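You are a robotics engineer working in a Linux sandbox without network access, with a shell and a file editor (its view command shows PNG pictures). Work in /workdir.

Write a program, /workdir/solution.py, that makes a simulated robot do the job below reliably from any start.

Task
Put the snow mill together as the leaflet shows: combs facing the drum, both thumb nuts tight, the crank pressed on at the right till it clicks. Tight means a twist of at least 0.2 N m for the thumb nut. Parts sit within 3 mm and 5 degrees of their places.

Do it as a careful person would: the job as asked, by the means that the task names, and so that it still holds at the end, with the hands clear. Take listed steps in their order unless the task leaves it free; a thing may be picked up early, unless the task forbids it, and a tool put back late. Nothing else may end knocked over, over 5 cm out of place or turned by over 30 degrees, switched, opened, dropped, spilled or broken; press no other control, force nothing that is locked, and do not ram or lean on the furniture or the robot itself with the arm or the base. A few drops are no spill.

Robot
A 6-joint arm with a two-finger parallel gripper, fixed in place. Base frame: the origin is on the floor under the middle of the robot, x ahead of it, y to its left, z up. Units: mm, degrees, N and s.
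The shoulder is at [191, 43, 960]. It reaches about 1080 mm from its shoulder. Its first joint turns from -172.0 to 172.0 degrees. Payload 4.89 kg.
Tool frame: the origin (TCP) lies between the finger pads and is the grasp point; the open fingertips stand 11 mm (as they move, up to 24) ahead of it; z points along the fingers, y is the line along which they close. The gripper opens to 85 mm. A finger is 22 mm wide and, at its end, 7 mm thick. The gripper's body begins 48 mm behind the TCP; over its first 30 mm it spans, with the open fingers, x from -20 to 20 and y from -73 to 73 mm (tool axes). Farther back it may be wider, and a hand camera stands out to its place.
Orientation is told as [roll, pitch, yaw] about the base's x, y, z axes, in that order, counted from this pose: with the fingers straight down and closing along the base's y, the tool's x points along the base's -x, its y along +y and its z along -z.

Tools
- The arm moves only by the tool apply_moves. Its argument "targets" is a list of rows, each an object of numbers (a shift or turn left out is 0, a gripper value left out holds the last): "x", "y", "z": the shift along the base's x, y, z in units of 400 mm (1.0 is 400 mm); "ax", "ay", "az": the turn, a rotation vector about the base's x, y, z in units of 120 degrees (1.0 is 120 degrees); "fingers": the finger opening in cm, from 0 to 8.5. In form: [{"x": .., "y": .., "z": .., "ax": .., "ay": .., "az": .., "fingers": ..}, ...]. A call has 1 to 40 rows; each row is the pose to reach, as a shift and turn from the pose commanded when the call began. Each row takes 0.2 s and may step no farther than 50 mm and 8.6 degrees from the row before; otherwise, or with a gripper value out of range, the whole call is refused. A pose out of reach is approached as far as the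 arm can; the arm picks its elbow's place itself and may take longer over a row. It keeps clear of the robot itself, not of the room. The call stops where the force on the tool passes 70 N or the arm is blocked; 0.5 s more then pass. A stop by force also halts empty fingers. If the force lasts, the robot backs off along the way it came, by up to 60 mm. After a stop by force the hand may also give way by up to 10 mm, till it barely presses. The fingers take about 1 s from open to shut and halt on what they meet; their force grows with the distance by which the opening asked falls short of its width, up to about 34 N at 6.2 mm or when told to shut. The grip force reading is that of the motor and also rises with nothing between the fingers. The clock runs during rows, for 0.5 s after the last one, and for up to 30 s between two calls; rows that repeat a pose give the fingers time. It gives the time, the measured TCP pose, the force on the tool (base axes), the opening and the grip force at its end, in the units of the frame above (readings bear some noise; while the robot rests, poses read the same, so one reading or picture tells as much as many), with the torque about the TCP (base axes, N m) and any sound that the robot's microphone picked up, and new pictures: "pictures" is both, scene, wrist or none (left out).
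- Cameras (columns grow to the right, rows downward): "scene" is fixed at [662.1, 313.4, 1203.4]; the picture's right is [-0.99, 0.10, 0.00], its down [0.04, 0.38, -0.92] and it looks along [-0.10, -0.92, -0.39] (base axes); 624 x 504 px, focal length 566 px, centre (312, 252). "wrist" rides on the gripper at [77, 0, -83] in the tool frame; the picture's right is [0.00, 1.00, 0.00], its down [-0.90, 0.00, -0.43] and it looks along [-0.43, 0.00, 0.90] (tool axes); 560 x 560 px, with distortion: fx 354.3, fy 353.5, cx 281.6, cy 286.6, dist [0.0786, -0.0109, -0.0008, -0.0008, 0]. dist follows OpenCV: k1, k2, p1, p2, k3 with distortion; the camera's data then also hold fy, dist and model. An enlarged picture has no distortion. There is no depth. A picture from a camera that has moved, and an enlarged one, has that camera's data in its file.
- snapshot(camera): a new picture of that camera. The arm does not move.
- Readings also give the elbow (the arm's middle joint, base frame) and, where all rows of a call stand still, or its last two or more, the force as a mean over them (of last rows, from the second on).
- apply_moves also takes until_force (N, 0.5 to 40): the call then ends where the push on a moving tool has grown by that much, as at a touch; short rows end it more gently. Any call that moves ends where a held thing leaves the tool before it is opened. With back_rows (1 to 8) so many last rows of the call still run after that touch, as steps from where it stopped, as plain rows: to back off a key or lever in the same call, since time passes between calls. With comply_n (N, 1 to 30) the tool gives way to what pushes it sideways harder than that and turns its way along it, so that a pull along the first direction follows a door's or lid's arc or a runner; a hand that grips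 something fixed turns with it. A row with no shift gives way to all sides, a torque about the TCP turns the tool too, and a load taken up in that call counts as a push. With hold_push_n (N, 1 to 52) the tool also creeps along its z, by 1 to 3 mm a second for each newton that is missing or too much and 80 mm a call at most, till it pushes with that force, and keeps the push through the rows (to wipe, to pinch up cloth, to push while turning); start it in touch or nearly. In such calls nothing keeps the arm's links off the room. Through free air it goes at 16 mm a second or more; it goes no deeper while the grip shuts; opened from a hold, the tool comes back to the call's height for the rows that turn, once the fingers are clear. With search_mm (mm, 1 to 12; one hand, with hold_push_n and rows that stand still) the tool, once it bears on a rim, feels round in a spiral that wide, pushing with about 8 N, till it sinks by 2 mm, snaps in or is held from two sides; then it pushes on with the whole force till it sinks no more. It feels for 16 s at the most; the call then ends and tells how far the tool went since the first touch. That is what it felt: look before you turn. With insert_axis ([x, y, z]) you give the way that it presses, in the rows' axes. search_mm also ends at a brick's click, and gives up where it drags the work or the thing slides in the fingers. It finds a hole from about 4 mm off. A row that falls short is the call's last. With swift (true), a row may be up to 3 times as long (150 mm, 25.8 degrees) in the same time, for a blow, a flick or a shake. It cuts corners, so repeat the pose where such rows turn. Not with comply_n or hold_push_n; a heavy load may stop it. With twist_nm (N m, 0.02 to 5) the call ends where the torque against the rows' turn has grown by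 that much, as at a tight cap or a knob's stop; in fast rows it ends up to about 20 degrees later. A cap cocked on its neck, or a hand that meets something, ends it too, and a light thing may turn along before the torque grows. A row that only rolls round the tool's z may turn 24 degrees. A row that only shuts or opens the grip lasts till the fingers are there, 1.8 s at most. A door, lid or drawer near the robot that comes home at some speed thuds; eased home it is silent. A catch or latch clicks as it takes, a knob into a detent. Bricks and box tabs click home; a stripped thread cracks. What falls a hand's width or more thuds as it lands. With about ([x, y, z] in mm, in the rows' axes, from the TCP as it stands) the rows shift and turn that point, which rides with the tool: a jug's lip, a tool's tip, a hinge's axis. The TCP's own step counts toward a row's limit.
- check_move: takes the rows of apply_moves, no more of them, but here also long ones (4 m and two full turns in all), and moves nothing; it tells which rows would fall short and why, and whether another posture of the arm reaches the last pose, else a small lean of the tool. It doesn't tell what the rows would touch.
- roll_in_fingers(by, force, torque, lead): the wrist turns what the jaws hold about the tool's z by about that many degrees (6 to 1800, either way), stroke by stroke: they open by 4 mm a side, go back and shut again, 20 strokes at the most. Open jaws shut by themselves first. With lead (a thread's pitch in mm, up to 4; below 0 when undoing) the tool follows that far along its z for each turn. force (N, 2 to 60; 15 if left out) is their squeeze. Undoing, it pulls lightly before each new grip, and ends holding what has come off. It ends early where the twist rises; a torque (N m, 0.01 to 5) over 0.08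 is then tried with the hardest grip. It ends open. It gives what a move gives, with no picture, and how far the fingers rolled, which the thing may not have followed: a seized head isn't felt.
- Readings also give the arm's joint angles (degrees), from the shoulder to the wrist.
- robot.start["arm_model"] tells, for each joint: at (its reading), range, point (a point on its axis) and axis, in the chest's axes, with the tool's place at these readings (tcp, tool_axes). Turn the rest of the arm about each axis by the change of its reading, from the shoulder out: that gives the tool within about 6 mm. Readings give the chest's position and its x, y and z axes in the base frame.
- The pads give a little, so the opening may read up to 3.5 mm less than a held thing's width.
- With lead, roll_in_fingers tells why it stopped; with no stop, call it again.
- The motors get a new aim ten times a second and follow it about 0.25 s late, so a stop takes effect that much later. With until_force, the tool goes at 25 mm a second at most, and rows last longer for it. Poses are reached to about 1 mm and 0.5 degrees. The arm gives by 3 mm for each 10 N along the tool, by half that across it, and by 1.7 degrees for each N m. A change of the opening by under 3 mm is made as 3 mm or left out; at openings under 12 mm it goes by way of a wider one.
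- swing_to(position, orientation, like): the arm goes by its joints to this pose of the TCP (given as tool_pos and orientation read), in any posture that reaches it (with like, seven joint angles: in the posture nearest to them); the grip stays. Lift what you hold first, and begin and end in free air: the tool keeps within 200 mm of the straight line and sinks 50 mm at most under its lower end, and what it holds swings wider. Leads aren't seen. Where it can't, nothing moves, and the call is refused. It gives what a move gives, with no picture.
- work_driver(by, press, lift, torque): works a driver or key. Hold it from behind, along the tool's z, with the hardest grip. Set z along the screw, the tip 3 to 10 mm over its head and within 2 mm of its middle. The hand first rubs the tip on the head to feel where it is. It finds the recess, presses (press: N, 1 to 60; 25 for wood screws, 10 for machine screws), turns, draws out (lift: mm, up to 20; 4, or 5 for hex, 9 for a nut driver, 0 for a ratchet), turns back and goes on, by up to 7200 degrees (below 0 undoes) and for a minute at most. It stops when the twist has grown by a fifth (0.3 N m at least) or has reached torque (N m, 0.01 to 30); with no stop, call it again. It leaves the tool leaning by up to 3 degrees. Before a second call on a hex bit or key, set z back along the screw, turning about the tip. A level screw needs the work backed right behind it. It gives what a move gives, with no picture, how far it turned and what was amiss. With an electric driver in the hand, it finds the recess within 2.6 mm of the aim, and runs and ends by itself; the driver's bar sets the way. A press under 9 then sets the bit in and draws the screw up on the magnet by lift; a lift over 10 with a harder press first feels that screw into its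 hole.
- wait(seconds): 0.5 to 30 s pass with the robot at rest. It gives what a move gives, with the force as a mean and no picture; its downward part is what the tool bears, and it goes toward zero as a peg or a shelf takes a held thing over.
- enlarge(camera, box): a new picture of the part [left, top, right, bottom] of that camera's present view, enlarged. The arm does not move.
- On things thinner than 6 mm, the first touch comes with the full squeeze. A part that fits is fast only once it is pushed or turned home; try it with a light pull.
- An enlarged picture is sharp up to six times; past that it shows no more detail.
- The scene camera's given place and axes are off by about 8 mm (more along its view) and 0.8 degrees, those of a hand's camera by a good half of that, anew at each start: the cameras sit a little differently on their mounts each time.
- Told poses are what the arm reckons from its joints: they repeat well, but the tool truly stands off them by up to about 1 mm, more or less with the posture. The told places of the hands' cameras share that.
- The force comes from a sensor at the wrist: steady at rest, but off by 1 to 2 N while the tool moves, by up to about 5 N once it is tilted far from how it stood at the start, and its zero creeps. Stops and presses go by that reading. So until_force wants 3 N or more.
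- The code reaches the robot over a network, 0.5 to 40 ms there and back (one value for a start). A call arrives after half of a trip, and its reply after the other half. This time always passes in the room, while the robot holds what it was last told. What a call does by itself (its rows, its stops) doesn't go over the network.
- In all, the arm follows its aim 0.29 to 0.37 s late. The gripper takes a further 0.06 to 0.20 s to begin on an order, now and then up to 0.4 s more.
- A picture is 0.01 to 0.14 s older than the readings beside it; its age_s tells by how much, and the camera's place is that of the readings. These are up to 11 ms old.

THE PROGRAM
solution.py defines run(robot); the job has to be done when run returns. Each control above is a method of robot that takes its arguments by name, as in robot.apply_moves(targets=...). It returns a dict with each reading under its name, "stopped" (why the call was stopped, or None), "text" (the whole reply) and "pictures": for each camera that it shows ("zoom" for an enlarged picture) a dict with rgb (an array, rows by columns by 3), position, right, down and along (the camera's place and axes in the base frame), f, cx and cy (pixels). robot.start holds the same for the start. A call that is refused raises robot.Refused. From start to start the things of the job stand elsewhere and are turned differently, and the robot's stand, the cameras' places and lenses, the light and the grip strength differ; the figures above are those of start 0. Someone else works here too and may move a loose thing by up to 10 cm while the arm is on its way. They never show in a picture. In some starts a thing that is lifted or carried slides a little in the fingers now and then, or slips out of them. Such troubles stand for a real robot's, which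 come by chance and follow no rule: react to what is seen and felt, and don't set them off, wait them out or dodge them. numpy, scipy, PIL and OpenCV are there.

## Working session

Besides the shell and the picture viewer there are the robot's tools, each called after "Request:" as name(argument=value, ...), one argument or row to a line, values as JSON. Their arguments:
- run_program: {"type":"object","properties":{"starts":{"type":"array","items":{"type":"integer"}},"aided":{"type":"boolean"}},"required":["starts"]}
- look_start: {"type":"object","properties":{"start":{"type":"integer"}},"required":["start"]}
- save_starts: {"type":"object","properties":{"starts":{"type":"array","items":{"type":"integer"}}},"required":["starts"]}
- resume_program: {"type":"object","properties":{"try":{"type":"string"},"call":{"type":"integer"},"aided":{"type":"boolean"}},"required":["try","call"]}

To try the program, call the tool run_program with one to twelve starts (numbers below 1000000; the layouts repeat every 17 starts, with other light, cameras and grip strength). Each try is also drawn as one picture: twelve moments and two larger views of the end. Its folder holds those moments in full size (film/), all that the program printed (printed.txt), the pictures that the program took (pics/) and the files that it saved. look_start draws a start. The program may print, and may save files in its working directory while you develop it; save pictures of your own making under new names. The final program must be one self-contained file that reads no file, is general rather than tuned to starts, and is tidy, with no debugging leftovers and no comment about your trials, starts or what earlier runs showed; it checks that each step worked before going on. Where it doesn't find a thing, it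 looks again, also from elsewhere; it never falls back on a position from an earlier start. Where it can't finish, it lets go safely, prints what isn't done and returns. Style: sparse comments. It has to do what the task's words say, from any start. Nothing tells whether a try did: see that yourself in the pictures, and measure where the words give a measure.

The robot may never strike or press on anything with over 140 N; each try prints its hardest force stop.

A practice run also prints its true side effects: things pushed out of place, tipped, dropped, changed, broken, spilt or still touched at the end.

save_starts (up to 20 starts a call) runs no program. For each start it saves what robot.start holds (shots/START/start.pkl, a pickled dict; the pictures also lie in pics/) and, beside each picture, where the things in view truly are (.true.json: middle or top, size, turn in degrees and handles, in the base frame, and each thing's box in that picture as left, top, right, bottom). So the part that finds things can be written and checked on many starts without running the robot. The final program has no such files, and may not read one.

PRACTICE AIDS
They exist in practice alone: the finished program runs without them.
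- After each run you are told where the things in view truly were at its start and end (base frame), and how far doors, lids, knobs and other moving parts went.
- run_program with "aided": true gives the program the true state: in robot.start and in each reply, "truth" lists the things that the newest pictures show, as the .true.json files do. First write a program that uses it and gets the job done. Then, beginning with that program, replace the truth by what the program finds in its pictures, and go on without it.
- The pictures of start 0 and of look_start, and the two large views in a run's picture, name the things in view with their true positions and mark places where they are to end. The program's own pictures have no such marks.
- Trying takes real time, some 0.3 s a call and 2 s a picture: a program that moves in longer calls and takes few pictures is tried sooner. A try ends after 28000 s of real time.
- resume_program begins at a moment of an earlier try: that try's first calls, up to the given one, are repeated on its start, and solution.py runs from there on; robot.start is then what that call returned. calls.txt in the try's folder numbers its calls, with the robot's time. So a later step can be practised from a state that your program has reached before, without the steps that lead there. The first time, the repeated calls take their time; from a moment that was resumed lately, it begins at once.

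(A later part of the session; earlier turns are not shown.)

```bash
cd /workdir && cat src/e_bench.py
```

```text
# ---------------------------------------------------------------- the bench

class Bench:
    """What stands where, and how to move and look around without touching it."""

    def __init__(self, robot):
        self.robot, self.arm = robot, Arm(robot)
        self.kin = self.arm.kin
        self.mill = self.leaflet = self.held = self.hold = None
        self.parts = []

    def things(self, without=()):
        fixed = [(MILL, self.mill), (LEAFLET, self.leaflet)]
        loose = [(p.kind.model, p.pose) for p in self.parts if p is not self.held and p not in without]
        return [(model, T) for model, T in fixed + loose if T is not None]

    def table(self):
        return TABLE if self.mill is None else self.mill[2, 3]

    def load(self):
        return [(self.held.kind.model, self.hold)] if self.held else []

    def room(self, tool, width, things, load=(), limit=12.0):
        """The least room around the hand, its load and the arm's links."""
        balls, least = self.kin.links(tool), limit
        for model, T in [(gripper(width), tool)] + [(model, tool @ hold) for model, hold in load]:
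            for other, O in things:
                least = clearance(model, T, other, O, least)
        for other, O in things:
            least = other.nearness(carry(inv(O), balls), least + 50) - 50
        return min(least, balls[:, 2].min() - self.table() - 50)

    def height(self, tool, width, load=()):
        """How far the hand and its load are over the table."""
        return min(carry(tool @ hold, model.corners)[:, 2].min()
                   for model, hold in [(gripper(width), np.eye(4)), *load]) - self.table()

    def routes(self, goal):
        """Ways to the goal, straight, over the top or round about, those that keep well clear of everything first.
        A load stays low for as long as it can, so that it has not far to fall."""
        def room(T):
            return min(self.room(T, self.arm.width, things, load), self.height(T, self.arm.width, load))

        def detours():
            order = 1 if start[2, 3] < goal[2, 3] else -1
            low, high = (start, goal)[::order]
            away, climb = (low - high)[:3, 3] * [1, 1, 0], (high - low)[2, 3]
            for rise, back in itertools.product((0, 15, 30) if load else (), (50, 75, 100, 130, 160, 200)):
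                if climb > rise + 15 and back < np.linalg.norm(away):
                    beside = shifted(high, back * unit(away))
                    yield [self.kin.nearest(T) for T in (raised(low, rise), raised(beside, rise - climb), beside)][::order]
            yield ()
            for rise in (0, 15, 30, 50, 80, 130, 190, 260):
                yield [shifted(T, [0, 0, max(start[2, 3], goal[2, 3]) + rise - T[2, 3]]) for T in (start, goal)]
            for shifts in np.random.default_rng(0).uniform((-140, -140, 0), (140, 140, 160), (150, 2, 3)):
                if max((spare for spare, _ in tight), default=0) < 2.5:
                    yield [self.kin.nearest(shifted(T, shift)) for T, shift in zip((start, goal), shifts)]

        start, things, load, tight = self.arm.tool, self.things(), self.load(), []
        ends, stride = [(T, room(T)) for T in (start, goal)], 2 if load else 3
        for between in detours():
            stops, spare = [start, *between, goal], 12.0
            legs = [[self.kin.nearest(T) for T in self.kin.line(A, B, 13, 5)]
                    for A, B in zip(stops, stops[1:]) if sum(gap(A, B)) > 0.5]
            for T in itertools.chain(*legs):
                free = room(T) if self.kin.reaches(T, 0) else 0
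                if not any(free > own - 1 and np.hypot(*(T - E)[:2, 3]) < 10 and gap(T, E)[1] < 3 for E, own in ends):
                    spare = min(spare, free)
                if spare < 1.5:
                    break
            path = [T for leg in legs for T in leg[:-1][stride - 1::stride] + leg[-1:]] or [goal]
            if spare > 11.9:
                yield path
            elif spare >= 1.5:
                tight.append((spare, path))
        yield from (path for _, path in sorted(tight, key=lambda t: -t[0]))

    def travel(self, goal):
        for path in self.routes(goal):
            if self.arm.can_pass(path):
                return self.arm.go(*path, step=44)
        raise Failed("no clear way for the hand")

    def outlooks(self, point, distance, slant=0.0, roll=None):
        """Tool poses from which the hand camera sees this point, those nearest the slant and the wrist's roll first."""
        roll, options = self.kin.solve(self.arm.tool).roll if roll is None else roll, []
        for lean, yaw, share in itertools.product((25.5, 13, 0, -15), range(0, 360, 15), (1.0, 0.8)):
            turned = pose(yaw=yaw, pitch=lean) @ DOWN
            T = shifted(turned, point - carry(turned @ self.arm.mount, [0, 0, distance * share]))
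            if self.kin.reaches(T, 6) and np.hypot(*(T[:3, 3] - self.kin.foot)[:2]) > 430:
                cost = abs(25.5 - lean - slant) * 6 + abs(self.kin.solve(T).roll - roll) * 0.3 + (1 - share) * 400
                options.append((cost, T))
        things = self.things()
        for _, T in sorted(options, key=lambda o: o[0]):
            if self.room(T, self.arm.width, things, self.load(), 25) >= 25:
                yield T

    def look_at(self, point, reach, distance, slant=0.0, roll=None):
        """A picture of the table within reach of a point, or None if the arm cannot get one."""
        for T in itertools.islice(self.outlooks(point, distance, slant, roll), 4):
            try:
                self.travel(T)
            except Failed:
                continue
            return self.picture(point + reach * np.array([[1, 0, 0], [-1, 0, 0], [0, 1, 0], [0, -1, 0]])
                                @ pose(yaw=heading(T))[:3, :3].T)
        return None

    def picture(self, points=None):
        self.arm.rest()
        return self.arm.picture(points)

    def close_up(self, model, T, margin=10.0):
        return self.picture(carry(T, list(itertools.product(*zip(model.low - margin, model.high + margin)))))

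    def in_sight(self, model, T, others, tool):
        """The length of a model's edges that the hand camera would see from this pose."""
        camera = tool @ self.arm.mount
        index = model.showing(carry(inv(T), camera[:3, 3]))
        points = carry(T, model.points[index])
        local = carry(inv(camera), points)
        seen = np.abs(local[:, :2]).max(1) < 0.7 * local[:, 2]
        for other, O in [*others, (gripper(self.arm.width), tool)]:
            seen[seen] = ~other.hides(carry(inv(O), points[seen]), carry(inv(O), camera[:3, 3]), 0.2)
        return model.weights[index][seen].sum()

    def inspect(self, model, T, others, move=False):
        """A close picture of a placed model, from elsewhere if too little of it shows from here."""
        if move or self.in_sight(model, T, others, self.arm.tool) < 70:
            tools = [U for slant in (0, 35)
                     for U in itertools.islice(self.outlooks(carry(T, model.middle), 210, slant), 24)
                     if gap(U, self.arm.tool)[1] > 25]
            if tools:
                self.travel(max(tools, key=lambda U: self.in_sight(model, T, others, U)))
        return self.close_up(model, T)

    def scene(self):
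        picture = self.robot.snapshot(camera="scene")["pictures"]["scene"]
        camera = pose(*picture["position"])
        camera[:3, :3] = np.c_[picture["right"], picture["down"], picture["along"]]
        return View(picture, camera)

    def spot_mill(self, view):
        """The mill's rough pose from the teal patches of a picture, or None."""
        patches = cv2.morphologyEx(np.uint8(teal(view.rgb)), cv2.MORPH_OPEN, np.ones((5, 5)))
        _, _, stats, centres = cv2.connectedComponentsWithStats(patches)
        spots, found = [], [(0.45, None)]
        for area, centre in zip(stats[1:, 4], centres[1:]):
            ray = view.camera[:3, :3] @ np.r_[(centre - view.centre) / view.f, 1]
            depth = (TABLE + 65 - view.camera[2, 3]) / min(ray[2], -1e-3)
            spot = view.camera[:3, 3] + depth * ray
            if np.hypot(*spot[:2]) < 1150:
                spots.append((area * depth ** 2, *spot[:2]))
        for _, x, y in sorted(spots, reverse=True)[:2]:
            plan = TableMap([view], pose(x, y, TABLE), (-150, 150), (-150, 150))
            for T, flip in itertools.product(plan.find(MILL, np.eye(4), 180, 4), (0, 180)):
                T = T @ pose(yaw=flip)
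                T = best_match([view], MILL, T, T @ grid((0, 6, 2), (1, 6, 2), (2, 8, 4), (5, 3, 1.5)), blur=1.5)[0]
                T, support = refine([view], MILL, T, [5, 5, 5, 0.1, 0.1, 3], reaches=(3, 2, 1))
                facing = T[:2, 1] @ T[:2, 3] > 0
                found.append((support + 0.08 * facing, T))
        return max(found, key=lambda f: f[0])[1]

    def spot_leaflet(self, views):
        T, mill = self.mill @ pose(0, 185), [(MILL, self.mill)]
        outlines = [Outline(view, LEAFLET, T, hand=False, border=-5000) for view in views]
        for search, blur in ((grid((0, 200, 10), (1, 100, 6), (5, 12, 2)), 4), (grid((0, 10, 2), (1, 6, 1), (5, 2, 0.5)), 1)):
            T = (T @ search)[np.argmax(sum(o.match(T @ search, blur) for o in outlines))]
        self.leaflet = refine(views, LEAFLET, T, [4, 4, 1, 0.3, 0.1, 1], mill, (4, 2))[0]

    def find_mill(self):
        """Spots the mill with the room's camera or by looking round, and then from above."""
        while self.kin.solve(self.arm.tool).swing < MAST_SWING + 3:
            axis = pose(*self.kin.foot)
            self.arm.go(axis @ pose(yaw=4) @ inv(axis) @ self.arm.tool)
        points = (carry(pose(yaw=swing), [780, 0, TABLE]) for swing in (-45, -20, -70, 10, 45, 75))
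        for view in itertools.chain([self.scene()], (self.look_at(point, 380, 520) for point in points)):
            self.mill = self.spot_mill(view) if view else None
            if self.mill is not None:
                break
        else:
            raise Failed("the mill is not in sight")
        self.spot_leaflet([view])
        for slant in (0, 15, 25):
            near = self.look_at(carry(self.mill, [0, 0, 60]), 230, 330, slant)
            mill = self.spot_mill(near) if near else None
            if mill is not None:
                self.mill = mill
                return self.spot_leaflet([view, near])

    def calibrate(self):
        arm, views, pads = self.arm, [], []
        facing = self.kin.solve(shifted(DOWN, self.mill[:3, 3]))
        outline = carry(self.mill, list(itertools.product((-55, 55), (-75, 75), (70, 135))))
        for roll, height in ((150, 175), (100, 250), (45, 175), (-45, 175), (-80, 250), (-135, 175)):
            T = shifted(pose(yaw=facing.roll - roll) @ DOWN, carry(self.mill, [0, 0, height]))
            self.travel(self.kin.nearest(T))
            views.append(self.picture(outline))
        self.travel(self.kin.nearest(shifted(arm.tool, self.mill[:3, :3] @ [0, -130, 20])))
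        for width in (24, 50, OPEN):
            arm.grip(width)
            tips = itertools.product((-14, 14), (-width / 2 - 12, width / 2 + 12), (-22, 26))
            pads.append(self.picture(carry(arm.tool, list(tips))))
        mill, mount, support = calibration(views, pads, self.mill, arm.mount)
        print("CAL", untwist(mill), untwist(inv(MOUNT) @ mount), support)
        if support < 0.6:
            raise Failed("the pictures of the mill do not agree")
        self.mill, arm.mount = mill, mount

    def weigh(self, kind, T, views, others, reach=2.0):
        """The pose near T of a part that lies on the table, and how well the pictures bear it out."""
        search = grid((0, reach, 1), (1, reach, 1), (5, 2 + reach, 2))
        T, score = best_match(views, kind.model, T, around(kind.model, T, search), others, 0.8)
        if score < kind.sure / 2:
            return T, score / 2
        T = refine(views, kind.model, T, [1.5, 1.5, 0.3, 0.05, 0.05, 3], others, (1.5, 0.8, 0.4, 0.2))[0]
        score = best_match(views, kind.model, T, T[None], others, 0.5)[1]
        if kind.colour:
            score *= np.interp(kind.colour(*colours(views, kind.mark, T, others)), (0.05, 0.3), (0.5, 1))
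        elif kind.body:
            shown = best_match(views, kind.mark, T, T[None], [*others, (kind.body, T)], 0.8)[1]
            score *= np.interp(shown, (0.1, 0.3), (0.5, 1))
        return T, score

    def review(self, views):
        """Forgets the loose parts that these pictures no longer show in their places."""
        for part in [p for p in self.parts if not p.seated]:
            model, others = part.kind.model, self.things([part])
            if sum(Outline(view, model, part.pose, others).weights.sum() for view in views) > 0.3 * model.weights.sum():
                T, score = self.weigh(part.kind, part.pose, views, others)
                print("  review", part.kind.name, round(score, 2), untwist(inv(part.pose) @ T))
                part.pose = T
                if score < 0.85 * part.kind.sure:
                    self.parts.remove(part)

    def fits_in(self, kind, T):
        """Whether a part at this pose would be another one than those known."""
        middle = carry(T, kind.model.middle)
        return all(clearance(kind.model, T, other, O, 0) > (-1.5 if other is kind.model else -4)
                   and (other is not kind.model or np.linalg.norm(carry(O, other.middle) - middle) > 14)
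                   for other, O in self.things())

    def candidates(self, kind, views, plan, lyings, batch=slice(24), askew=0):
        """The places where these pictures may show a part, as (score, pose), the best first."""
        def weigh(T, reach=2.0):
            T, score = self.weigh(kind, T, views, known, reach)
            if score > kind.sure / 2:
                seen = sum(Outline(view, model, T, known).weights.sum() for view in views if view.shows(model, T))
                score *= min(1, seen / model.weights[model.showing(carry(inv(T), T[:3, 3] + [3, 2, 900]))].sum())
            return score, T

        def best_first(found):
            return sorted(found, key=lambda f: -f[0])

        model, known = kind.model, self.things()
        guesses = [T for lying in lyings
                   for T in plan.find(model, lying, kind.period if lying is kind.lying else 360, batch.stop)[batch]]
        if kind is DRUMS:
            guesses += [p.pose @ pose(y=y, z=z) @ flip for p in self.parts if p.kind is RESTS for flip in turns(180)
                        for y, z in ((0, 33), (12, 40), (-12, 40))]
        found = best_first(map(weigh, guesses))
        found = best_first(found + [weigh(T @ mimic, 4) for _, T in found[:3] for mimic in kind.mimics if T[2, 2] > 0.9])
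        for _, T in found[:askew]:
            score, T = weigh(propped(views, model, T, known), 0)
            if carry(T, model.corners)[:, 2].min() > self.table() - 2.5:
                found.append((0.88 * score, T))
        found = best_first(found)
        print("  search", kind.name, len(views), np.array([f[0] for f in found[:5]]), np.array([f[1][2, 2] for f in found[:5]]))
        print()
        return found

    def missing(self):
        return [kind for kind in KINDS if sum(p.kind is kind for p in self.parts) < kind.count]

    def search(self, views, xs, ys):
        """Adds the missing parts that these pictures show standing on a patch of the table."""
        plan = None
        for kind in self.missing():
            if plan is None or kind in (COMBS, NUTS):
                plan = TableMap(views, self.mill, xs, ys, self.things())
            for batch in (slice(24), slice(24, 160)):
                for score, T in self.candidates(kind, views, plan, [kind.lying], batch) if kind in self.missing() else ():
                    if score > kind.sure and kind in self.missing() and self.fits_in(kind, T):
                        self.parts.append(Part(kind, T))

    def hunt(self, views, xs, ys, checked):
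        """Looks closely at each place of a patch where a missing part may lie, in any way, but those checked before."""
        def bare(views, xs, ys):
            return TableMap(views, self.mill, xs, ys, [(TOWER if m is MILL else m, T) for m, T in self.things() if m is not REST])

        plan = bare(views, xs, ys)
        for kind in self.missing():
            lyings, looks = (kind.lying, *kind.fallen), 0
            for score, T in self.candidates(kind, views, plan, lyings, slice(40), 3):
                point = carry(T, kind.model.middle)
                if score < 0.5 * kind.sure or looks == 3 or kind not in self.missing():
                    break
                if self.fits_in(kind, T) and all(k is not kind or np.linalg.norm(point - at) > 35 for k, at in checked):
                    checked.append((kind, point))
                    looks, (x, y, _) = looks + 1, carry(inv(self.mill), point)
                    close = self.circle(point, kind.model.radius + 45)
                    near = bare(close, (x - 110, x + 110), (y - 110, y + 110))
                    for score, U in self.candidates(kind, close, near, lyings, slice(10), 5) if close else ():
                        if score > 0.85 * kind.sure and self.fits_in(kind, U):
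                            self.parts.append(Part(kind, U))
                            break

    def circle(self, point, reach):
        """Close pictures of a point from above and from three sides."""
        return list(filter(None, (self.look_at(point, reach, 220, slant, roll)
                                  for slant, roll in ((0, None), (25, -110), (25, 0), (25, 110)))))

    def survey(self, fallen=False):
        """Looks over the table, from above and then from other sides, till all parts are found."""
        views, checked, patch = [], [], ((-450, 420), (-330, 230))
        for slant, shift in ((0, 0), (25, 50), (35, -50)):
            for x, y in ((0, -170), (-260, -170), (-260, 60), (0, 70), (240, 60), (240, -170)):
                views += filter(None, [self.look_at(carry(self.mill, [x + shift, y, 10]), 190, 340, slant)])
            self.spot_leaflet(views)
            self.review(views)
            if not fallen:
                self.search(views, *patch)
            if fallen or slant:
                self.hunt(views, *patch, checked)
            if not self.missing():
                return

    def find_again(self, point):
        """Looks what has changed around a point, and then, for what is missing, all over the table."""
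        views, checked, (x, y, _) = [], [], carry(inv(self.mill), point)
        for shots in (((0, 0, 0), (25, 0, -40)), ((0, 70, 30), (0, -70, 30))):
            for slant, dx, dy in shots:
                views += filter(None, [self.look_at(carry(self.mill, [x + dx, y + dy, 10]), 170, 300, slant)])
            self.review(views)
            self.hunt(views, (x - 190, x + 190), (y - 190, y + 190), checked)
            if not self.missing():
                return
        self.survey(True)
```

```bash
cd /workdir && cat src/f_hands.py
```

```text
# ---------------------------------------------------------------- picking and placing

HOVER = 72.0
LIFT = 42.0
STEEP = 58.0
AWKWARD = 15.0

Plan = collections.namedtuple("Plan", "cost part grasp pick opening hold way")


class Handler(Bench):
    """Picks parts up and sets them down. A way is a list of part poses in the mill's frame."""

    def __init__(self, robot):
        super().__init__(robot)
        self.ground, self.reserved = None, []
        self.way_out, self.gripped, self.doubt, self.origin = [], 0.0, None, None

    def rising(self, tool):
        return [tool] + [self.kin.nearest(raised(tool, rise)) for rise in (8, 18, 30, LIFT, HOVER)]

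    def loose(self):
        return [p for p in self.parts if not p.seated and p.kind is not RESTS]

    def taking(self, part, grasp, things):
        """The easiest tool pose for this grasp, as (cost, pose, opening), or None."""
        tools = [part.pose @ twin @ inv(grasp.hold) for twin in part.kind.twins]
        for tool in sorted((tool for tool in tools if tilt(tool) < STEEP), key=self.kin.effort):
            if not all(self.kin.reaches(raised(tool, rise)) for rise in (0, 18)) or self.height(tool, grasp.width) < 1.5:
                continue
            for cost, extra in ((0, 16), (2, 8)):
                opening = min(OPEN, grasp.width + extra)
                if all(self.room(T, opening, things, limit=4) > 3 - cost / 2
                       and clearance(gripper(opening), T, part.kind.model, part.pose, 2) > 0.7 for T in self.rising(tool)):
                    return self.kin.effort(tool) + cost, tool, opening
        return None

    def sweep(self, way, hold):
        tools = [self.mill @ T @ inv(hold) for T in way]
        return tools[:1] + self.kin.path(tools, 12)

    def passes(self, part, hold, width, way, without=(), margin=0.5):
        """Whether the hand can bring a part along its way and let go of it there."""
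        tools = self.sweep(way, hold)
        if not all(self.kin.reaches(T) and self.height(T, width) > margin for T in tools):
            return False
        things = self.things([part, *without])
        loose = [(p.kind.model, p.pose) for p in self.loose() if p is not part and p not in without]
        return (all(self.room(T, width + 5, things, limit=1) > margin for T in self.rising(tools[-1]))
                and all(self.room(T, width, things, limit=1) > margin for T in tools[::-1])
                and all(self.room(T, width, loose, [(part.kind.model, hold)], 6) > 5 for T in tools))

    def plan(self, parts, ways, without=(), steep=STEEP, limit=np.inf):
        """The cheapest plan to bring one of these parts along one of the ways, the first preferred, or None."""
        options, takes, best = [], {}, None
        for part in parts:
            for grasp in part.kind.grasps:
                least = min(tilt(part.pose @ twin @ inv(grasp.hold)) for twin in part.kind.twins)
                for (rank, way), twin in itertools.product(enumerate(ways), part.kind.twins if least < STEEP else ()):
                    end = self.mill @ way[-1] @ inv(grasp.hold @ twin)
                    if tilt(end) < steep and self.kin.reaches(end):
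                        cost = grasp.cost + least / 6 + self.kin.effort(end) + rank / 12
                        options.append((cost, least, part, grasp, grasp.hold @ twin, way))
        for cost, least, part, grasp, hold, way in sorted(options, key=lambda o: o[0]):
            if cost >= limit:
                break
            key = id(part), id(grasp)
            if key not in takes:
                takes[key] = self.taking(part, grasp, self.things([part, *without]))
            if takes[key]:
                effort, pick, opening = takes[key]
                cost += effort - least / 6
                if cost < limit and self.passes(part, hold, grasp.width, way, without):
                    best, limit = Plan(cost, part, grasp, pick, opening, hold, way), cost - 0.3
        return best

    def lose(self, part, why):
        self.parts.remove(part)
        self.held, self.doubt = None, part.pose[:3, 3]
        raise Failed(f"the {part.kind.name} {why}")

    def check_grip(self):
        if self.held and self.arm.width < self.gripped - min(3.5, self.gripped / 2):
            self.held.pose = self.arm.tool @ self.hold
            self.lose(self.held, "slipped out of the fingers")

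    def locate(self, part):
        """Corrects a lying part's pose by a close picture."""
        model, others = part.kind.model, self.things([part])
        seen, unhidden = (self.in_sight(model, part.pose, things, self.arm.tool) for things in (others, []))
        view = self.inspect(model, part.pose, others, seen < 0.6 * unhidden and part.pose[2, 3] < self.table() + 50)
        T, score = self.weigh(part.kind, part.pose, [view], others, 4)
        print("  locate", part.kind.name, round(score, 2), untwist(inv(part.pose) @ T))
        if score < 0.9 * part.kind.sure:
            self.lose(part, "is no longer there")
        part.pose = T

    def pick(self, plan):
        """Looks once more, grips the part and lifts it."""
        arm, part = self.arm, plan.part
        grasp = inv(part.pose) @ plan.pick
        self.travel(self.rising(plan.pick)[-1])
        arm.grip(OPEN if self.room(arm.tool, OPEN, self.things(), limit=6) > 5 else plan.opening)
        self.locate(part)
        tool = part.pose @ grasp
        if gap(tool, plan.pick)[0] > 4:
            raise Failed(f"the {part.kind.name} lies otherwise than thought")
        arm.grip(plan.opening)
        self.way_out = self.rising(tool)[2:]
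        if gap(arm.tool, self.way_out[-1])[0] > 10:
            self.travel(self.way_out[-1])
        if not (arm.follow(self.way_out[-2::-1], 5, until_force=5) and self.straddle(tool)):
            self.lose(part, "is not where the fingers went for it")
        arm.grip(0)
        print("  grip", part.kind.name, arm.width, plan.grasp.width, arm.force)
        if not -min(4, plan.grasp.width / 2) < arm.width - plan.grasp.width < 2:
            arm.grip(plan.opening)
            self.lose(part, "was missed by the fingers")
        self.held, self.gripped, self.origin = part, arm.width, inv(self.mill) @ part.pose
        self.hold = centred(inv(arm.tool) @ tool @ plan.hold, plan.hold)
        self.way_out.pop()
        self.leave()
        self.check_grip()

    def straddle(self, tool):
        """Lowers the open fingers over the last stretch, edging sideways if one of them lands on the part."""
        for side in (0, 0.8, -0.8):
            T = tool @ pose(y=side)
            self.arm.settle(raised(T, 18))
            if self.arm.feel(T, 5, 1.5):
                self.arm.settle(T)
                return True
        return False

    def leave(self):
        """Takes the hand back out of a tight place."""
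        way, self.way_out = self.way_out, []
        if way:
            self.arm.go(way[0], step=6)
            self.arm.go(*way[1:] or way, step=20)

    def regard(self):
        """Finds how the part sits in the fingers."""
        arm, model = self.arm, self.held.kind.model
        view, T = self.close_up(model, arm.tool @ self.hold), arm.tool @ self.hold
        self.check_grip()
        pads, found = arm.tool @ pose(z=fingertip(arm.width) - 5), [(0.85 * self.held.kind.sure, T)]
        swivel = 12 if self.held.kind is LIDS else 0
        search = pads @ grid((0, 8, 1), (2, 8, 1), (4, 14, 2), (5, swivel, 2)) @ inv(pads) @ T
        for guess, bonus in ((T, 1.12), (best_match([view], model, T, search, blur=0.7)[0], 1)):
            U = refine([view], model, guess, [1, 0.4, 0.7, 0.6, 2, 0.6], axes=pads)[0]
            found.append((bonus * best_match([view], model, U, U[None], blur=0.4)[1], U))
        score, U = max(found, key=lambda f: f[0])
        print("  regard", np.array([f[0] for f in found]), untwist(inv(pads) @ U @ inv(T) @ pads), arm.force)
        self.hold = inv(arm.tool) @ U

    def mill_here(self):
        """The mill's pose as the camera sees it from where the hand stands."""
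        view = self.picture(carry(self.mill, list(itertools.product((-55, 55), (-65, 65), (60, 125)))))
        others = self.things()[1:] + [(model, self.arm.tool @ hold) for model, hold in self.load()]
        T, support = refine([view], MILL, self.mill, [0.6, 0.6, 0.3, 0.05, 0.05, 0.15], others, (1.2, 0.7, 0.4, 0.2))
        print("  mill", untwist(inv(self.mill) @ T), round(support, 2))
        return T if support > 0.4 else self.mill

    def let_go(self, extra=6.0):
        self.check_grip()
        self.held.pose, self.held = self.arm.tool @ self.hold, None
        self.arm.grip(self.arm.width + extra)
        self.way_out = self.rising(self.arm.tool)[2:]
        self.leave()

    def spots(self, part, lying, keep_off=()):
        """Free places on the table for a part in this attitude, the roomy and the near ones first."""
        model, things = part.kind.model, self.things([part]) + self.reserved + list(keep_off)
        now = carry(inv(self.mill), part.pose[:3, 3])[:2]
        places = [p for p in itertools.product(range(-400, 400, 20), range(-280, 200, 20))
                  if cv2.pointPolygonTest(self.ground, p, True) > min(model.radius - 25, 25)
                  and self.kin.solve(shifted(DOWN, carry(self.mill, [*p, 0]))).spare.min() > 50]
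        centre, taken = carry(lying, model.middle) * [1, 1, 0], []
        for margin, (x, y) in itertools.product((45, 25, 12), sorted(places, key=lambda p: np.linalg.norm(p - now))):
            post = carry(self.mill, [[x, y, 5]])
            if (any(np.hypot(x - a, y - b) < 45 for a, b in taken)
                    or any(other.nearness(carry(inv(O), post), margin) < margin for other, O in things)):
                continue
            for yaw in range(0, 360, 30):
                T = pose(x, y, 0, yaw) @ pose(*-centre) @ lying
                if all(clearance(model, self.mill @ T, *thing, margin) >= margin for thing in things):
                    taken.append((x, y))
                    yield T

    def set_down(self, spot):
        """Lowers the held part till the table bears it."""
        arm, part = self.arm, self.held
        self.travel(self.kin.nearest(self.mill @ raised(spot, LIFT) @ inv(self.hold)))
        self.regard()
        tool, self.way_out = self.mill @ spot @ inv(self.hold), [arm.tool]
        if not arm.feel(raised(tool, 5), 5, 4):
            self.reserved.append((part.kind.model, self.mill @ spot))
            self.doubt = tool[:3, 3]
            raise Failed(f"something lies where the {part.kind.name} was to be put down")
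        arm.feel(raised(tool, -1.5), 3, 0.7)
        self.let_go()
        part.pose = self.mill @ spot

    def put_back(self):
        """Sets the held part down anywhere."""
        part = self.held
        part.pose = self.arm.tool @ self.hold
        spots = [itertools.islice(self.spots(part, lying), 100) for lying in (part.kind.lying, *part.kind.fallen)]
        for spot in itertools.chain(spots[0], [self.origin], *spots[1:]):
            tool = self.mill @ spot @ inv(self.hold)
            spot = raised(spot, max(0.0, 1 - self.height(tool, self.arm.width)))
            if tilt(tool) < STEEP + 15 and self.passes(part, self.hold, self.arm.width, [raised(spot, 20), spot]):
                return self.set_down(spot)
        self.set_down(self.origin)

    def prepare(self, parts, ways, steep=STEEP, limit=np.inf, patience=2):
        """A plan, after moving aside the loose parts that stand in its way, or None."""
        for _ in range(6):
            plan = self.plan(parts, ways, (), steep, limit)
            if plan or not patience:
                return plan
            plan = self.plan(parts, ways, self.loose(), steep, limit)
            if not plan:
                return None
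            shapes = [(gripper(plan.opening), T) for T in self.rising(plan.pick)]
            for T in self.sweep(plan.way, plan.hold):
                shapes += [(gripper(plan.grasp.width + 5), T), (plan.part.kind.model, T @ plan.hold)]
            blocker = min((p for p in self.loose() if p is not plan.part),
                          key=lambda p: min(clearance(p.kind.model, p.pose, *shape, 60) for shape in shapes))
            if not self.park(blocker, self.spots(blocker, blocker.kind.lying, shapes), patience - 1):
                return None
        return None

    def park(self, part, spots, patience=1):
        """Moves a part to one of these places. Tells whether it could."""
        plan = self.prepare([part], [[raised(T, 20), T] for T in itertools.islice(spots, 36)], patience=patience)
        if plan:
            print("park", part.kind.name, untwist(plan.way[-1]).round(), round(plan.cost, 1))
            self.pick(plan)
            self.set_down(plan.way[-1])
        return bool(plan)

    def regrasp(self, part, ways, steep, limit):
        """Lays a part so that it can be taken as its ways need, or so that it can be turned further upright.
        Tells whether it could."""
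        def usable(*attitudes):
            return {k for k, grasp in enumerate(kind.grasps)
                    if any(tilt(T @ twin @ inv(grasp.hold)) < STEEP for T in attitudes for twin in kind.twins)}

        def handy(spot):
            trial = Part(kind, self.mill @ spot)
            if lying is kind.lying:
                return self.plan([trial], ways, self.loose(), steep, limit)
            return any(self.taking(trial, kind.grasps[k], self.things([part])) for k in onward)

        kind, attitudes = part.kind, (part.kind.lying, *part.kind.fallen)
        for lying in attitudes:
            if lying[2, 2] > part.pose[2, 2] - 0.5 and usable(lying) & usable(part.pose):
                onward = usable(lying) & usable(*(T for T in attitudes if T[2, 2] > lying[2, 2] + 0.5))
                if self.park(part, filter(handy, itertools.islice(self.spots(part, lying), 150))):
                    return True
                if lying is kind.lying and part.pose[2, 2] < 0.7 and self.park(part, self.spots(part, lying)):
                    return True
        return False

    def arrange(self, kind, ways, steep):
        """A plan for a part of this kind, after whatever shifting of parts it takes to make one, if possible an easy one."""
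        for limit in (AWKWARD, np.inf):
            for _ in range(5):
                parts = [p for p in self.loose() if p.kind is kind]
                if not parts:
                    self.doubt = carry(self.mill, [0, -100, 0])
                    raise Failed(f"the {kind.name} is not found")
                plan = self.prepare(parts, ways, steep, limit)
                if plan:
                    return plan
                if not any(self.regrasp(part, ways, steep, limit) for part in parts):
                    break
        self.doubt = parts[0].pose[:3, 3]
        raise Failed(f"no way to bring the {kind.name} to the mill")

    def fetch(self, kind, ways, steep=STEEP):
        """Brings a part of this kind to the start of one of the ways, and tells which."""
        if self.held and self.held.kind is not kind:
            self.recover(False)
        if not self.held:
            plan = self.arrange(kind, ways, steep)
            print("fetch", kind.name, round(plan.cost, 1), round(tilt(plan.pick)), plan.opening)
            self.pick(plan)
            ways = [plan.way]
        for way in ways:
            if self.passes(self.held, self.hold, self.arm.width, way, margin=-1.5):
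                self.travel(self.mill @ way[0] @ inv(self.hold))
                self.regard()
                if self.passes(self.held, self.hold, self.arm.width, way, margin=-1.5):
                    return way
        self.put_back()
        raise Failed(f"the {kind.name} has slid in the fingers")

    def recover(self, keep_hold):
        """Gets the hand clear and looks again where something is amiss."""
        self.leave()
        self.check_grip()
        if self.held and not (keep_hold and self.doubt is None):
            self.put_back()
        if self.doubt is not None:
            if self.height(self.arm.tool, self.arm.width) < HOVER:
                self.arm.go(*self.rising(self.arm.tool)[2:], step=20)
            self.arm.grip(OPEN)
            self.find_again(self.doubt)
            self.doubt = None


def centred(hold, planned):
    """A hold after the pads have squared the part up: only what lies in their plane is left of its offset."""
    return twist(untwist(hold @ inv(planned)) * [1, 0, 1, 0, 1, 0]) @ planned
```

```bash
cd /workdir && cat src/g_job.py
```

```text
# ---------------------------------------------------------------- the job

RUNWAY = Model([box(-60, 75, -200, -60, 0, 60)])
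CRANK_ROOM = Model([box(60, 140, -75, 75, 0, 60)])
TIPS = np.array([(x, y, fingertip(0) - z) for x, z in ((-11, 2.7), (-8.5, 0), (8.5, 0), (11, 2.7)) for y in (-6.6, 6.6)])
PITCH = 1.0
TIGHT = 0.32
NUT_GAP = 34.0
HUB = 59.8


def feel_round(depth_at, enough, tries=9):
    """Tries small sideways offsets, near the best so far, till one lets the part in. Gives it, or None."""
    untried = [np.array(cell) * 0.55 for cell in itertools.product(range(-4, 5), repeat=2)]
    best, least = np.zeros(2), np.inf
    for _ in range(tries):
        untried.sort(key=lambda c: np.linalg.norm(c - best) + 0.3 * np.linalg.norm(c))
        offset = untried.pop(0)
        left = depth_at(offset)
        if left < enough:
            return offset
        if left < least - 1.2:
            best, least = offset, left
    return None


class Job(Handler):
    def __init__(self, robot):
        super().__init__(robot)
        self.started = None

    def aim(self, mill, T):
        return mill @ T @ inv(self.hold)

    def pusher(self, part, home, point, direction, run_up):
        """The tool poses at the start and the end of a push that ends on this point of the mill's frame."""
        options, others = [], self.things([part])
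        for side, lean, yaw in itertools.product(range(0, 360, 45), (0, 15, 25, 35, 45), range(0, 360, 90)):
            turned = pose(yaw=side) @ pose(pitch=lean) @ pose(yaw=yaw - side) @ DOWN
            tips = carry(turned, TIPS)
            lead = tips[tips @ direction > (tips @ direction).max() - 0.5].mean(0)
            start, near, end = (self.mill @ shifted(turned, point - back * direction - lead) for back in (run_up, 3, 0))
            if self.kin.reaches(start) and self.kin.reaches(end):
                options.append((self.kin.effort(end), start, near, end))
        for _, start, near, end in sorted(options, key=lambda o: o[0]):
            if (self.room(end, 0, others, limit=3) > 2 and self.height(end, 0) > 5
                    and self.room(near, 0, [(part.kind.model, self.mill @ home)], limit=3) > 1.5
                    and all(self.room(T, 0, self.things(), limit=3) > 2 for T in self.rising(start))):
                return start, end
        raise Failed(f"no room to push the {part.kind.name}")

    def push(self, part, home, point, direction, run_up, force):
        """Pushes a part home with the shut fingertips. Tells how far short they stopped."""
        arm, direction = self.arm, np.array(direction, float)
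        start, end = self.pusher(part, home, carry(home, point), direction, run_up)
        along = self.mill[:3, :3] @ direction
        arm.grip(0)
        self.travel(start)
        self.way_out = [start] + self.rising(start)[3:]
        if arm.feel(shifted(end, -7 * along), force, 3):
            arm.feel(shifted(end, 4 * along), force, 0.7)
        short = (end - arm.tool)[:3, 3] @ along
        print("  push", round(tilt(end)), short, arm.force)
        part.pose = shifted(self.mill @ home, -max(0.0, short) * along)
        self.leave()
        return short

    def offset(self, part, seat, axis=2, move=False):
        """How far a picture shows the part from its seat, looking mainly along one axis; None if it is not there."""
        model, T, others = part.kind.model, self.mill @ seat, self.things([part])
        view = self.inspect(model, T, others, move)
        U = best_match([view], model, T, T @ grid((axis, 14, 1)), others, 0.7)[0]
        sigma = np.r_[0.5 + 1.5 * np.eye(3)[axis], 1, 1, 1]
        U, support = refine([view], model, U, sigma, others, axes=shifted(self.mill, carry(U, model.middle) - self.mill[:3, 3]))
        print("  confirm", part.kind.name, untwist(inv(T) @ U), round(support, 2),
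              round(best_match([view], model, U, U[None], others)[1], 2))
        return inv(T) @ U if support > 0.52 else None

    def confirm(self, part, seat, axis=2):
        """Looks, twice if need be, whether the part sits in its place."""
        for move in (False, True, True):
            off = self.offset(part, seat, axis, move)
            if off is not None and gap(off, np.eye(4))[0] < 2.2 and gap(off, np.eye(4))[1] < 3.5:
                part.pose, part.seated = self.mill @ seat, True
                return
        if off is None:
            self.lose(part, "is not in its place")
        part.pose = self.mill @ seat @ off
        raise Failed(f"the {part.kind.name} does not sit right")

    def slide_in(self, kind, way, home, handle):
        """Starts the drawer or the screen into the bay by its handle, and pushes it home."""
        arm = self.arm
        if self.started not in self.parts:
            self.fetch(kind, [way])
            self.way_out = [arm.tool]
            if not arm.follow([self.aim(self.mill, T) for T in way[1:-1]], 4, until_force=5):
                self.doubt = arm.tool[:3, 3]
                raise Failed(f"the {kind.name} met something on its way")
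            self.regard()
            mill = self.mill_here()
            self.way_out = [self.aim(mill, T) for T in way[-2::-1]]

            for side, drop in ((0, 0), (0, 1.2), (1.2, 0.6), (-1.2, 0.6), (0, -1.2), (0, 2.4)):
                start, end = (self.aim(mill, shifted(T, [side, 0, -drop])) for T in way[-2:])
                arm.settle(start)
                arm.feel(end, 5, 1.5)
                self.check_grip()
                print("  slid", side, drop, round(gap(arm.tool, end)[0], 1))
                if gap(arm.tool, end)[0] < 6:
                    break
            else:
                raise Failed(f"the {kind.name} does not slide in")
            self.started = self.held
            self.let_go()
        part = self.started
        for force in (7, 12):
            run_up = np.linalg.norm((self.mill @ home - part.pose)[:3, 3]) + 9
            short = self.push(part, home, handle, (0, 1, 0), run_up, force)
            if short < -2.4:
                self.lose(part, "is not in the bay")
            if short < 1.5:
                part.pose, part.seated = self.mill @ home, True
                return
        self.confirm(part, home, 1)

    def lower(self, mill, seat, entry, end, enough, hug=0.0):
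        """Lowers the held part to a height over its seat; on the rim, it feels round for the opening.
        Once inside, the part keeps to the right by hug."""
        arm, self.way_out = self.arm, [self.arm.tool]

        def left(offset):
            depth = max(entry - 6, end + 3)
            stops = (0, entry + 2.5), (0, depth), (hug, min(depth, end + 5)), (hug, end)
            above, inside, near, last = (self.aim(mill, shifted(seat, (offset[0] + x, offset[1], z))) for x, z in stops)
            arm.settle(above)
            if arm.feel(inside, 4, 0.7) and arm.feel(near, 6, 2):
                arm.feel(last, 4, 0.6)
            self.check_grip()
            print("  lower", offset, untwist(inv(seat) @ inv(mill) @ arm.tool @ self.hold))
            return (arm.tool - last)[2, 3]

        if feel_round(left, enough) is None:
            raise Failed(f"the {self.held.kind.name} does not go in")

    def drop_in(self, kind, seat, entry, end=-1.0, top=0.0, hug=0.0):
        self.fetch(kind, [[raised(seat, max(entry, top) + 8), raised(seat, max(end, 0.5))]])
        part = self.held
        self.lower(self.mill_here(), seat, entry, end, 2 if hug else min(7, (entry - end) / 2), hug)
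        self.let_go(5)
        self.confirm(part, seat)

    def tighten(self, part, tool, seat):
        """Turns a nut down its stud, stroke by stroke, from this tool pose. Tells whether it came tight."""
        arm, stud, things = self.arm, shifted(self.mill, (part.pose - self.mill)[:3, 3]), self.things([part])
        grasp, travel = inv(stud) @ tool, (stud - self.mill @ seat)[2, 3]

        def at(angle, turned):
            return stud @ pose(z=-min(travel, PITCH * turned / 360), yaw=angle) @ grasp

        def free(angle):
            return (abs(self.kin.solve(tool).roll - angle) < 160
                    and all(self.kin.reaches(T) and self.room(T, NUT_GAP, things, limit=1) > 0.5
                            for T in (at(angle, 0), at(angle, np.inf))))

        first, last = (max([0, *itertools.takewhile(free, range(s * 10, s * 200, s * 10))], key=abs) for s in SIDES)
        print("  span", first, last, travel)
        angle, turned, snug, tight = 0.0, 0.0, False, False
        for _ in range(60):
            arm.grip(0)
            if not 22 < arm.width < 29:
                break
            stops = np.linspace(angle, last, 2 + int(angle - last) // 20)[1:]
            arm.follow([at(a, turned + angle - a) for a in stops], turn=1.5 if snug else 7, twist_nm=TIGHT if snug else 0.08)
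            met, middle = "torque" in str(arm.reply["stopped"]), (angle + last) / 2
            now = middle + wrap(heading(inv(stud) @ arm.tool @ inv(grasp)) - middle)
            turned, angle = turned + angle - now, first
            print("  stroke", round(now), round(turned), arm.force, arm.reply["moment"], arm.width)
            tight, snug = snug and met, snug or met
            if tight or turned > 3600:
                break
            arm.grip(NUT_GAP)
            arm.go(*(at(a, turned) for a in np.linspace(now, first, 2 + int(first - now) // 20)[1:]))
            arm.settle(at(first, turned))
        arm.grip(NUT_GAP)
        self.way_out = self.rising(arm.tool)[2:]
        self.leave()
        return tight

    def screw_on(self, seat):
        """Sets a nut on its stud and turns it till it is tight."""
        arm = self.arm
        if self.started in self.parts:
            part = self.started
            self.travel(self.rising(part.pose @ inv(self.hold))[-1])
            arm.grip(NUT_GAP)
            if not self.straddle(part.pose @ inv(self.hold)):
                self.lose(part, "is not on its stud")
        else:
            self.fetch(NUTS, [[raised(seat, 20), raised(seat, 0.5)]], steep=9)
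            self.lower(self.mill_here(), seat, 11.2, 5.5, 3)
            part, self.started, self.held = self.held, self.held, None
            part.pose = arm.tool @ self.hold
        tight = self.tighten(part, arm.tool, seat)
        self.confirm(part, seat)
        if not tight:
            raise Failed("the thumb nut is not tight")

    def press_on(self):
        """Slides the crank onto the shaft and presses till it clicks."""
        arm = self.arm
        way = self.fetch(CRANKS, [[pose(86, 0, 100, roll=roll), pose(58.5, 0, 100, roll=roll)] for roll in (8, 10, 6)])
        part, mill = self.held, self.mill_here()
        self.way_out, inward, arm.sounds = [arm.tool], -mill[:3, 0], ""

        def at(x, offset):
            return self.aim(mill, shifted(way[0], [x - way[0][0, 3], *offset]))

        def left(offset):
            arm.settle(at(80, offset))
            arm.feel(at(66, offset), 5, 0.7)
            self.check_grip()
            print("  crank", offset, untwist(inv(mill) @ arm.tool @ self.hold))
            return (at(66, offset) - arm.tool)[:3, 3] @ inward

        offset = feel_round(left, 4)
        if offset is None:
            raise Failed("the crank does not go onto the shaft")
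        for force in (8, 14, 24):
            if "snap" not in arm.sounds:
                arm.feel(at(56, offset), force, 0.5)
                print("  press", force, untwist(inv(mill) @ arm.tool @ self.hold), arm.sounds)
        if "snap" not in arm.sounds:
            raise Failed("the crank does not click")
        arm.settle(at(HUB, offset))
        self.let_go()
        arm.rest(3)
        seats = [pose(HUB, 0, 100, roll=roll) for roll in range(-170, 20, 10)]
        others = self.things([part])
        view = self.inspect(CRANK, self.mill @ seats[8], others)
        T, _ = max((best_match([view], CRANK, self.mill @ T, self.mill @ T @ grid((3, 5, 1)), others) for T in seats),
                   key=lambda found: found[1])
        print("  hangs", untwist(inv(self.mill) @ T), _)
        self.confirm(part, inv(self.mill) @ T, 0)

    def look_round(self):
        self.find_mill()
        self.calibrate()
        self.survey()
        if len(self.parts) < 8:
            raise Failed("the parts are not in sight")
        self.ground = cv2.convexHull(np.float32([carry(inv(self.mill), p.pose[:3, 3])[:2] for p in self.parts]))
        self.reserved = [(RUNWAY, self.mill), (CRANK_ROOM, self.mill)]

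    def steps(self):
        """The leaflet's steps: a name, a method and its arguments."""
        yield "drawer", self.slide_in, DRAWERS, [
            pose(24, -112, 45), pose(0, -112, 30), pose(0, -112, 7.5), pose(0, -58, 7.5)
        ], pose(0, 0.5, 5.8), (0, -65.6, 30)
        yield "screen", self.slide_in, SCREENS, [
            pose(26, -100, 90), pose(26, -100, 78), pose(0, -100, 74), pose(0, -97, 67.4, roll=-3), pose(0, -54, 66.9)
        ], pose(0, 0.2, 66.4), (0, -69.1, 9)
        for s, side in zip(SIDES, ("right", "left")):
            yield f"{side} bearing", self.drop_in, BEARINGS, pose(s * 46.2, 0, 84.7), 36
        for yaw, side in ((180, "back"), (0, "front")):
            yield f"{side} comb", self.drop_in, COMBS, pose(yaw=yaw) @ pose(0, -31.3, 78.4), 42
        yield "drum", self.drop_in, DRUMS, pose(0, 0, 100), 25, -1.0, 45
        for s, side in zip(SIDES, ("right", "left")):
            yield f"{side} keeper", self.drop_in, KEEPERS, pose(s * 46.2, 0, 100.7), 20, 4.8, 0, s * 0.7
        yield "hopper", self.drop_in, HOPPERS, pose(0, 0, 120.2), 14.4
        for s, side in zip(SIDES, ("back", "front")):
            yield f"{side} thumb nut", self.screw_on, pose(*s * STUD, 123.5)
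        yield "crank", self.press_on
        yield "lid", self.drop_in, LIDS, pose(0, 0, 162.2), 7.6

    def attempt(self, step, *arguments):
        """Does a step, trying again after each mishap."""
        self.started = None
        for count in range(10):
            try:
                self.recover(keep_hold=count % 2 == 1)
                return step(*arguments)
            except (Failed, self.robot.Refused) as failure:
                reason = failure
        raise Failed(reason)

    def withdraw(self):
        """Puts down what is held and takes the hand up and away."""
        self.doubt = None
        for move in (lambda: self.recover(False), lambda: self.travel(self.kin.nearest(raised(self.arm.tool, 80)))):
            try:
                move()
            except (Failed, self.robot.Refused) as failure:
                print("While withdrawing:", failure)


def run(robot):
    job = Job(robot)
    to_do = list(job.steps())
    try:
        job.attempt(job.look_round)
        while to_do:
            job.attempt(*to_do[0][1:])
            del to_do[0]
    except Failed as failure:
        print(f"Stopped, because {failure}. Not fitted:", ", ".join(name for name, *_ in to_do))
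    job.withdraw()
```

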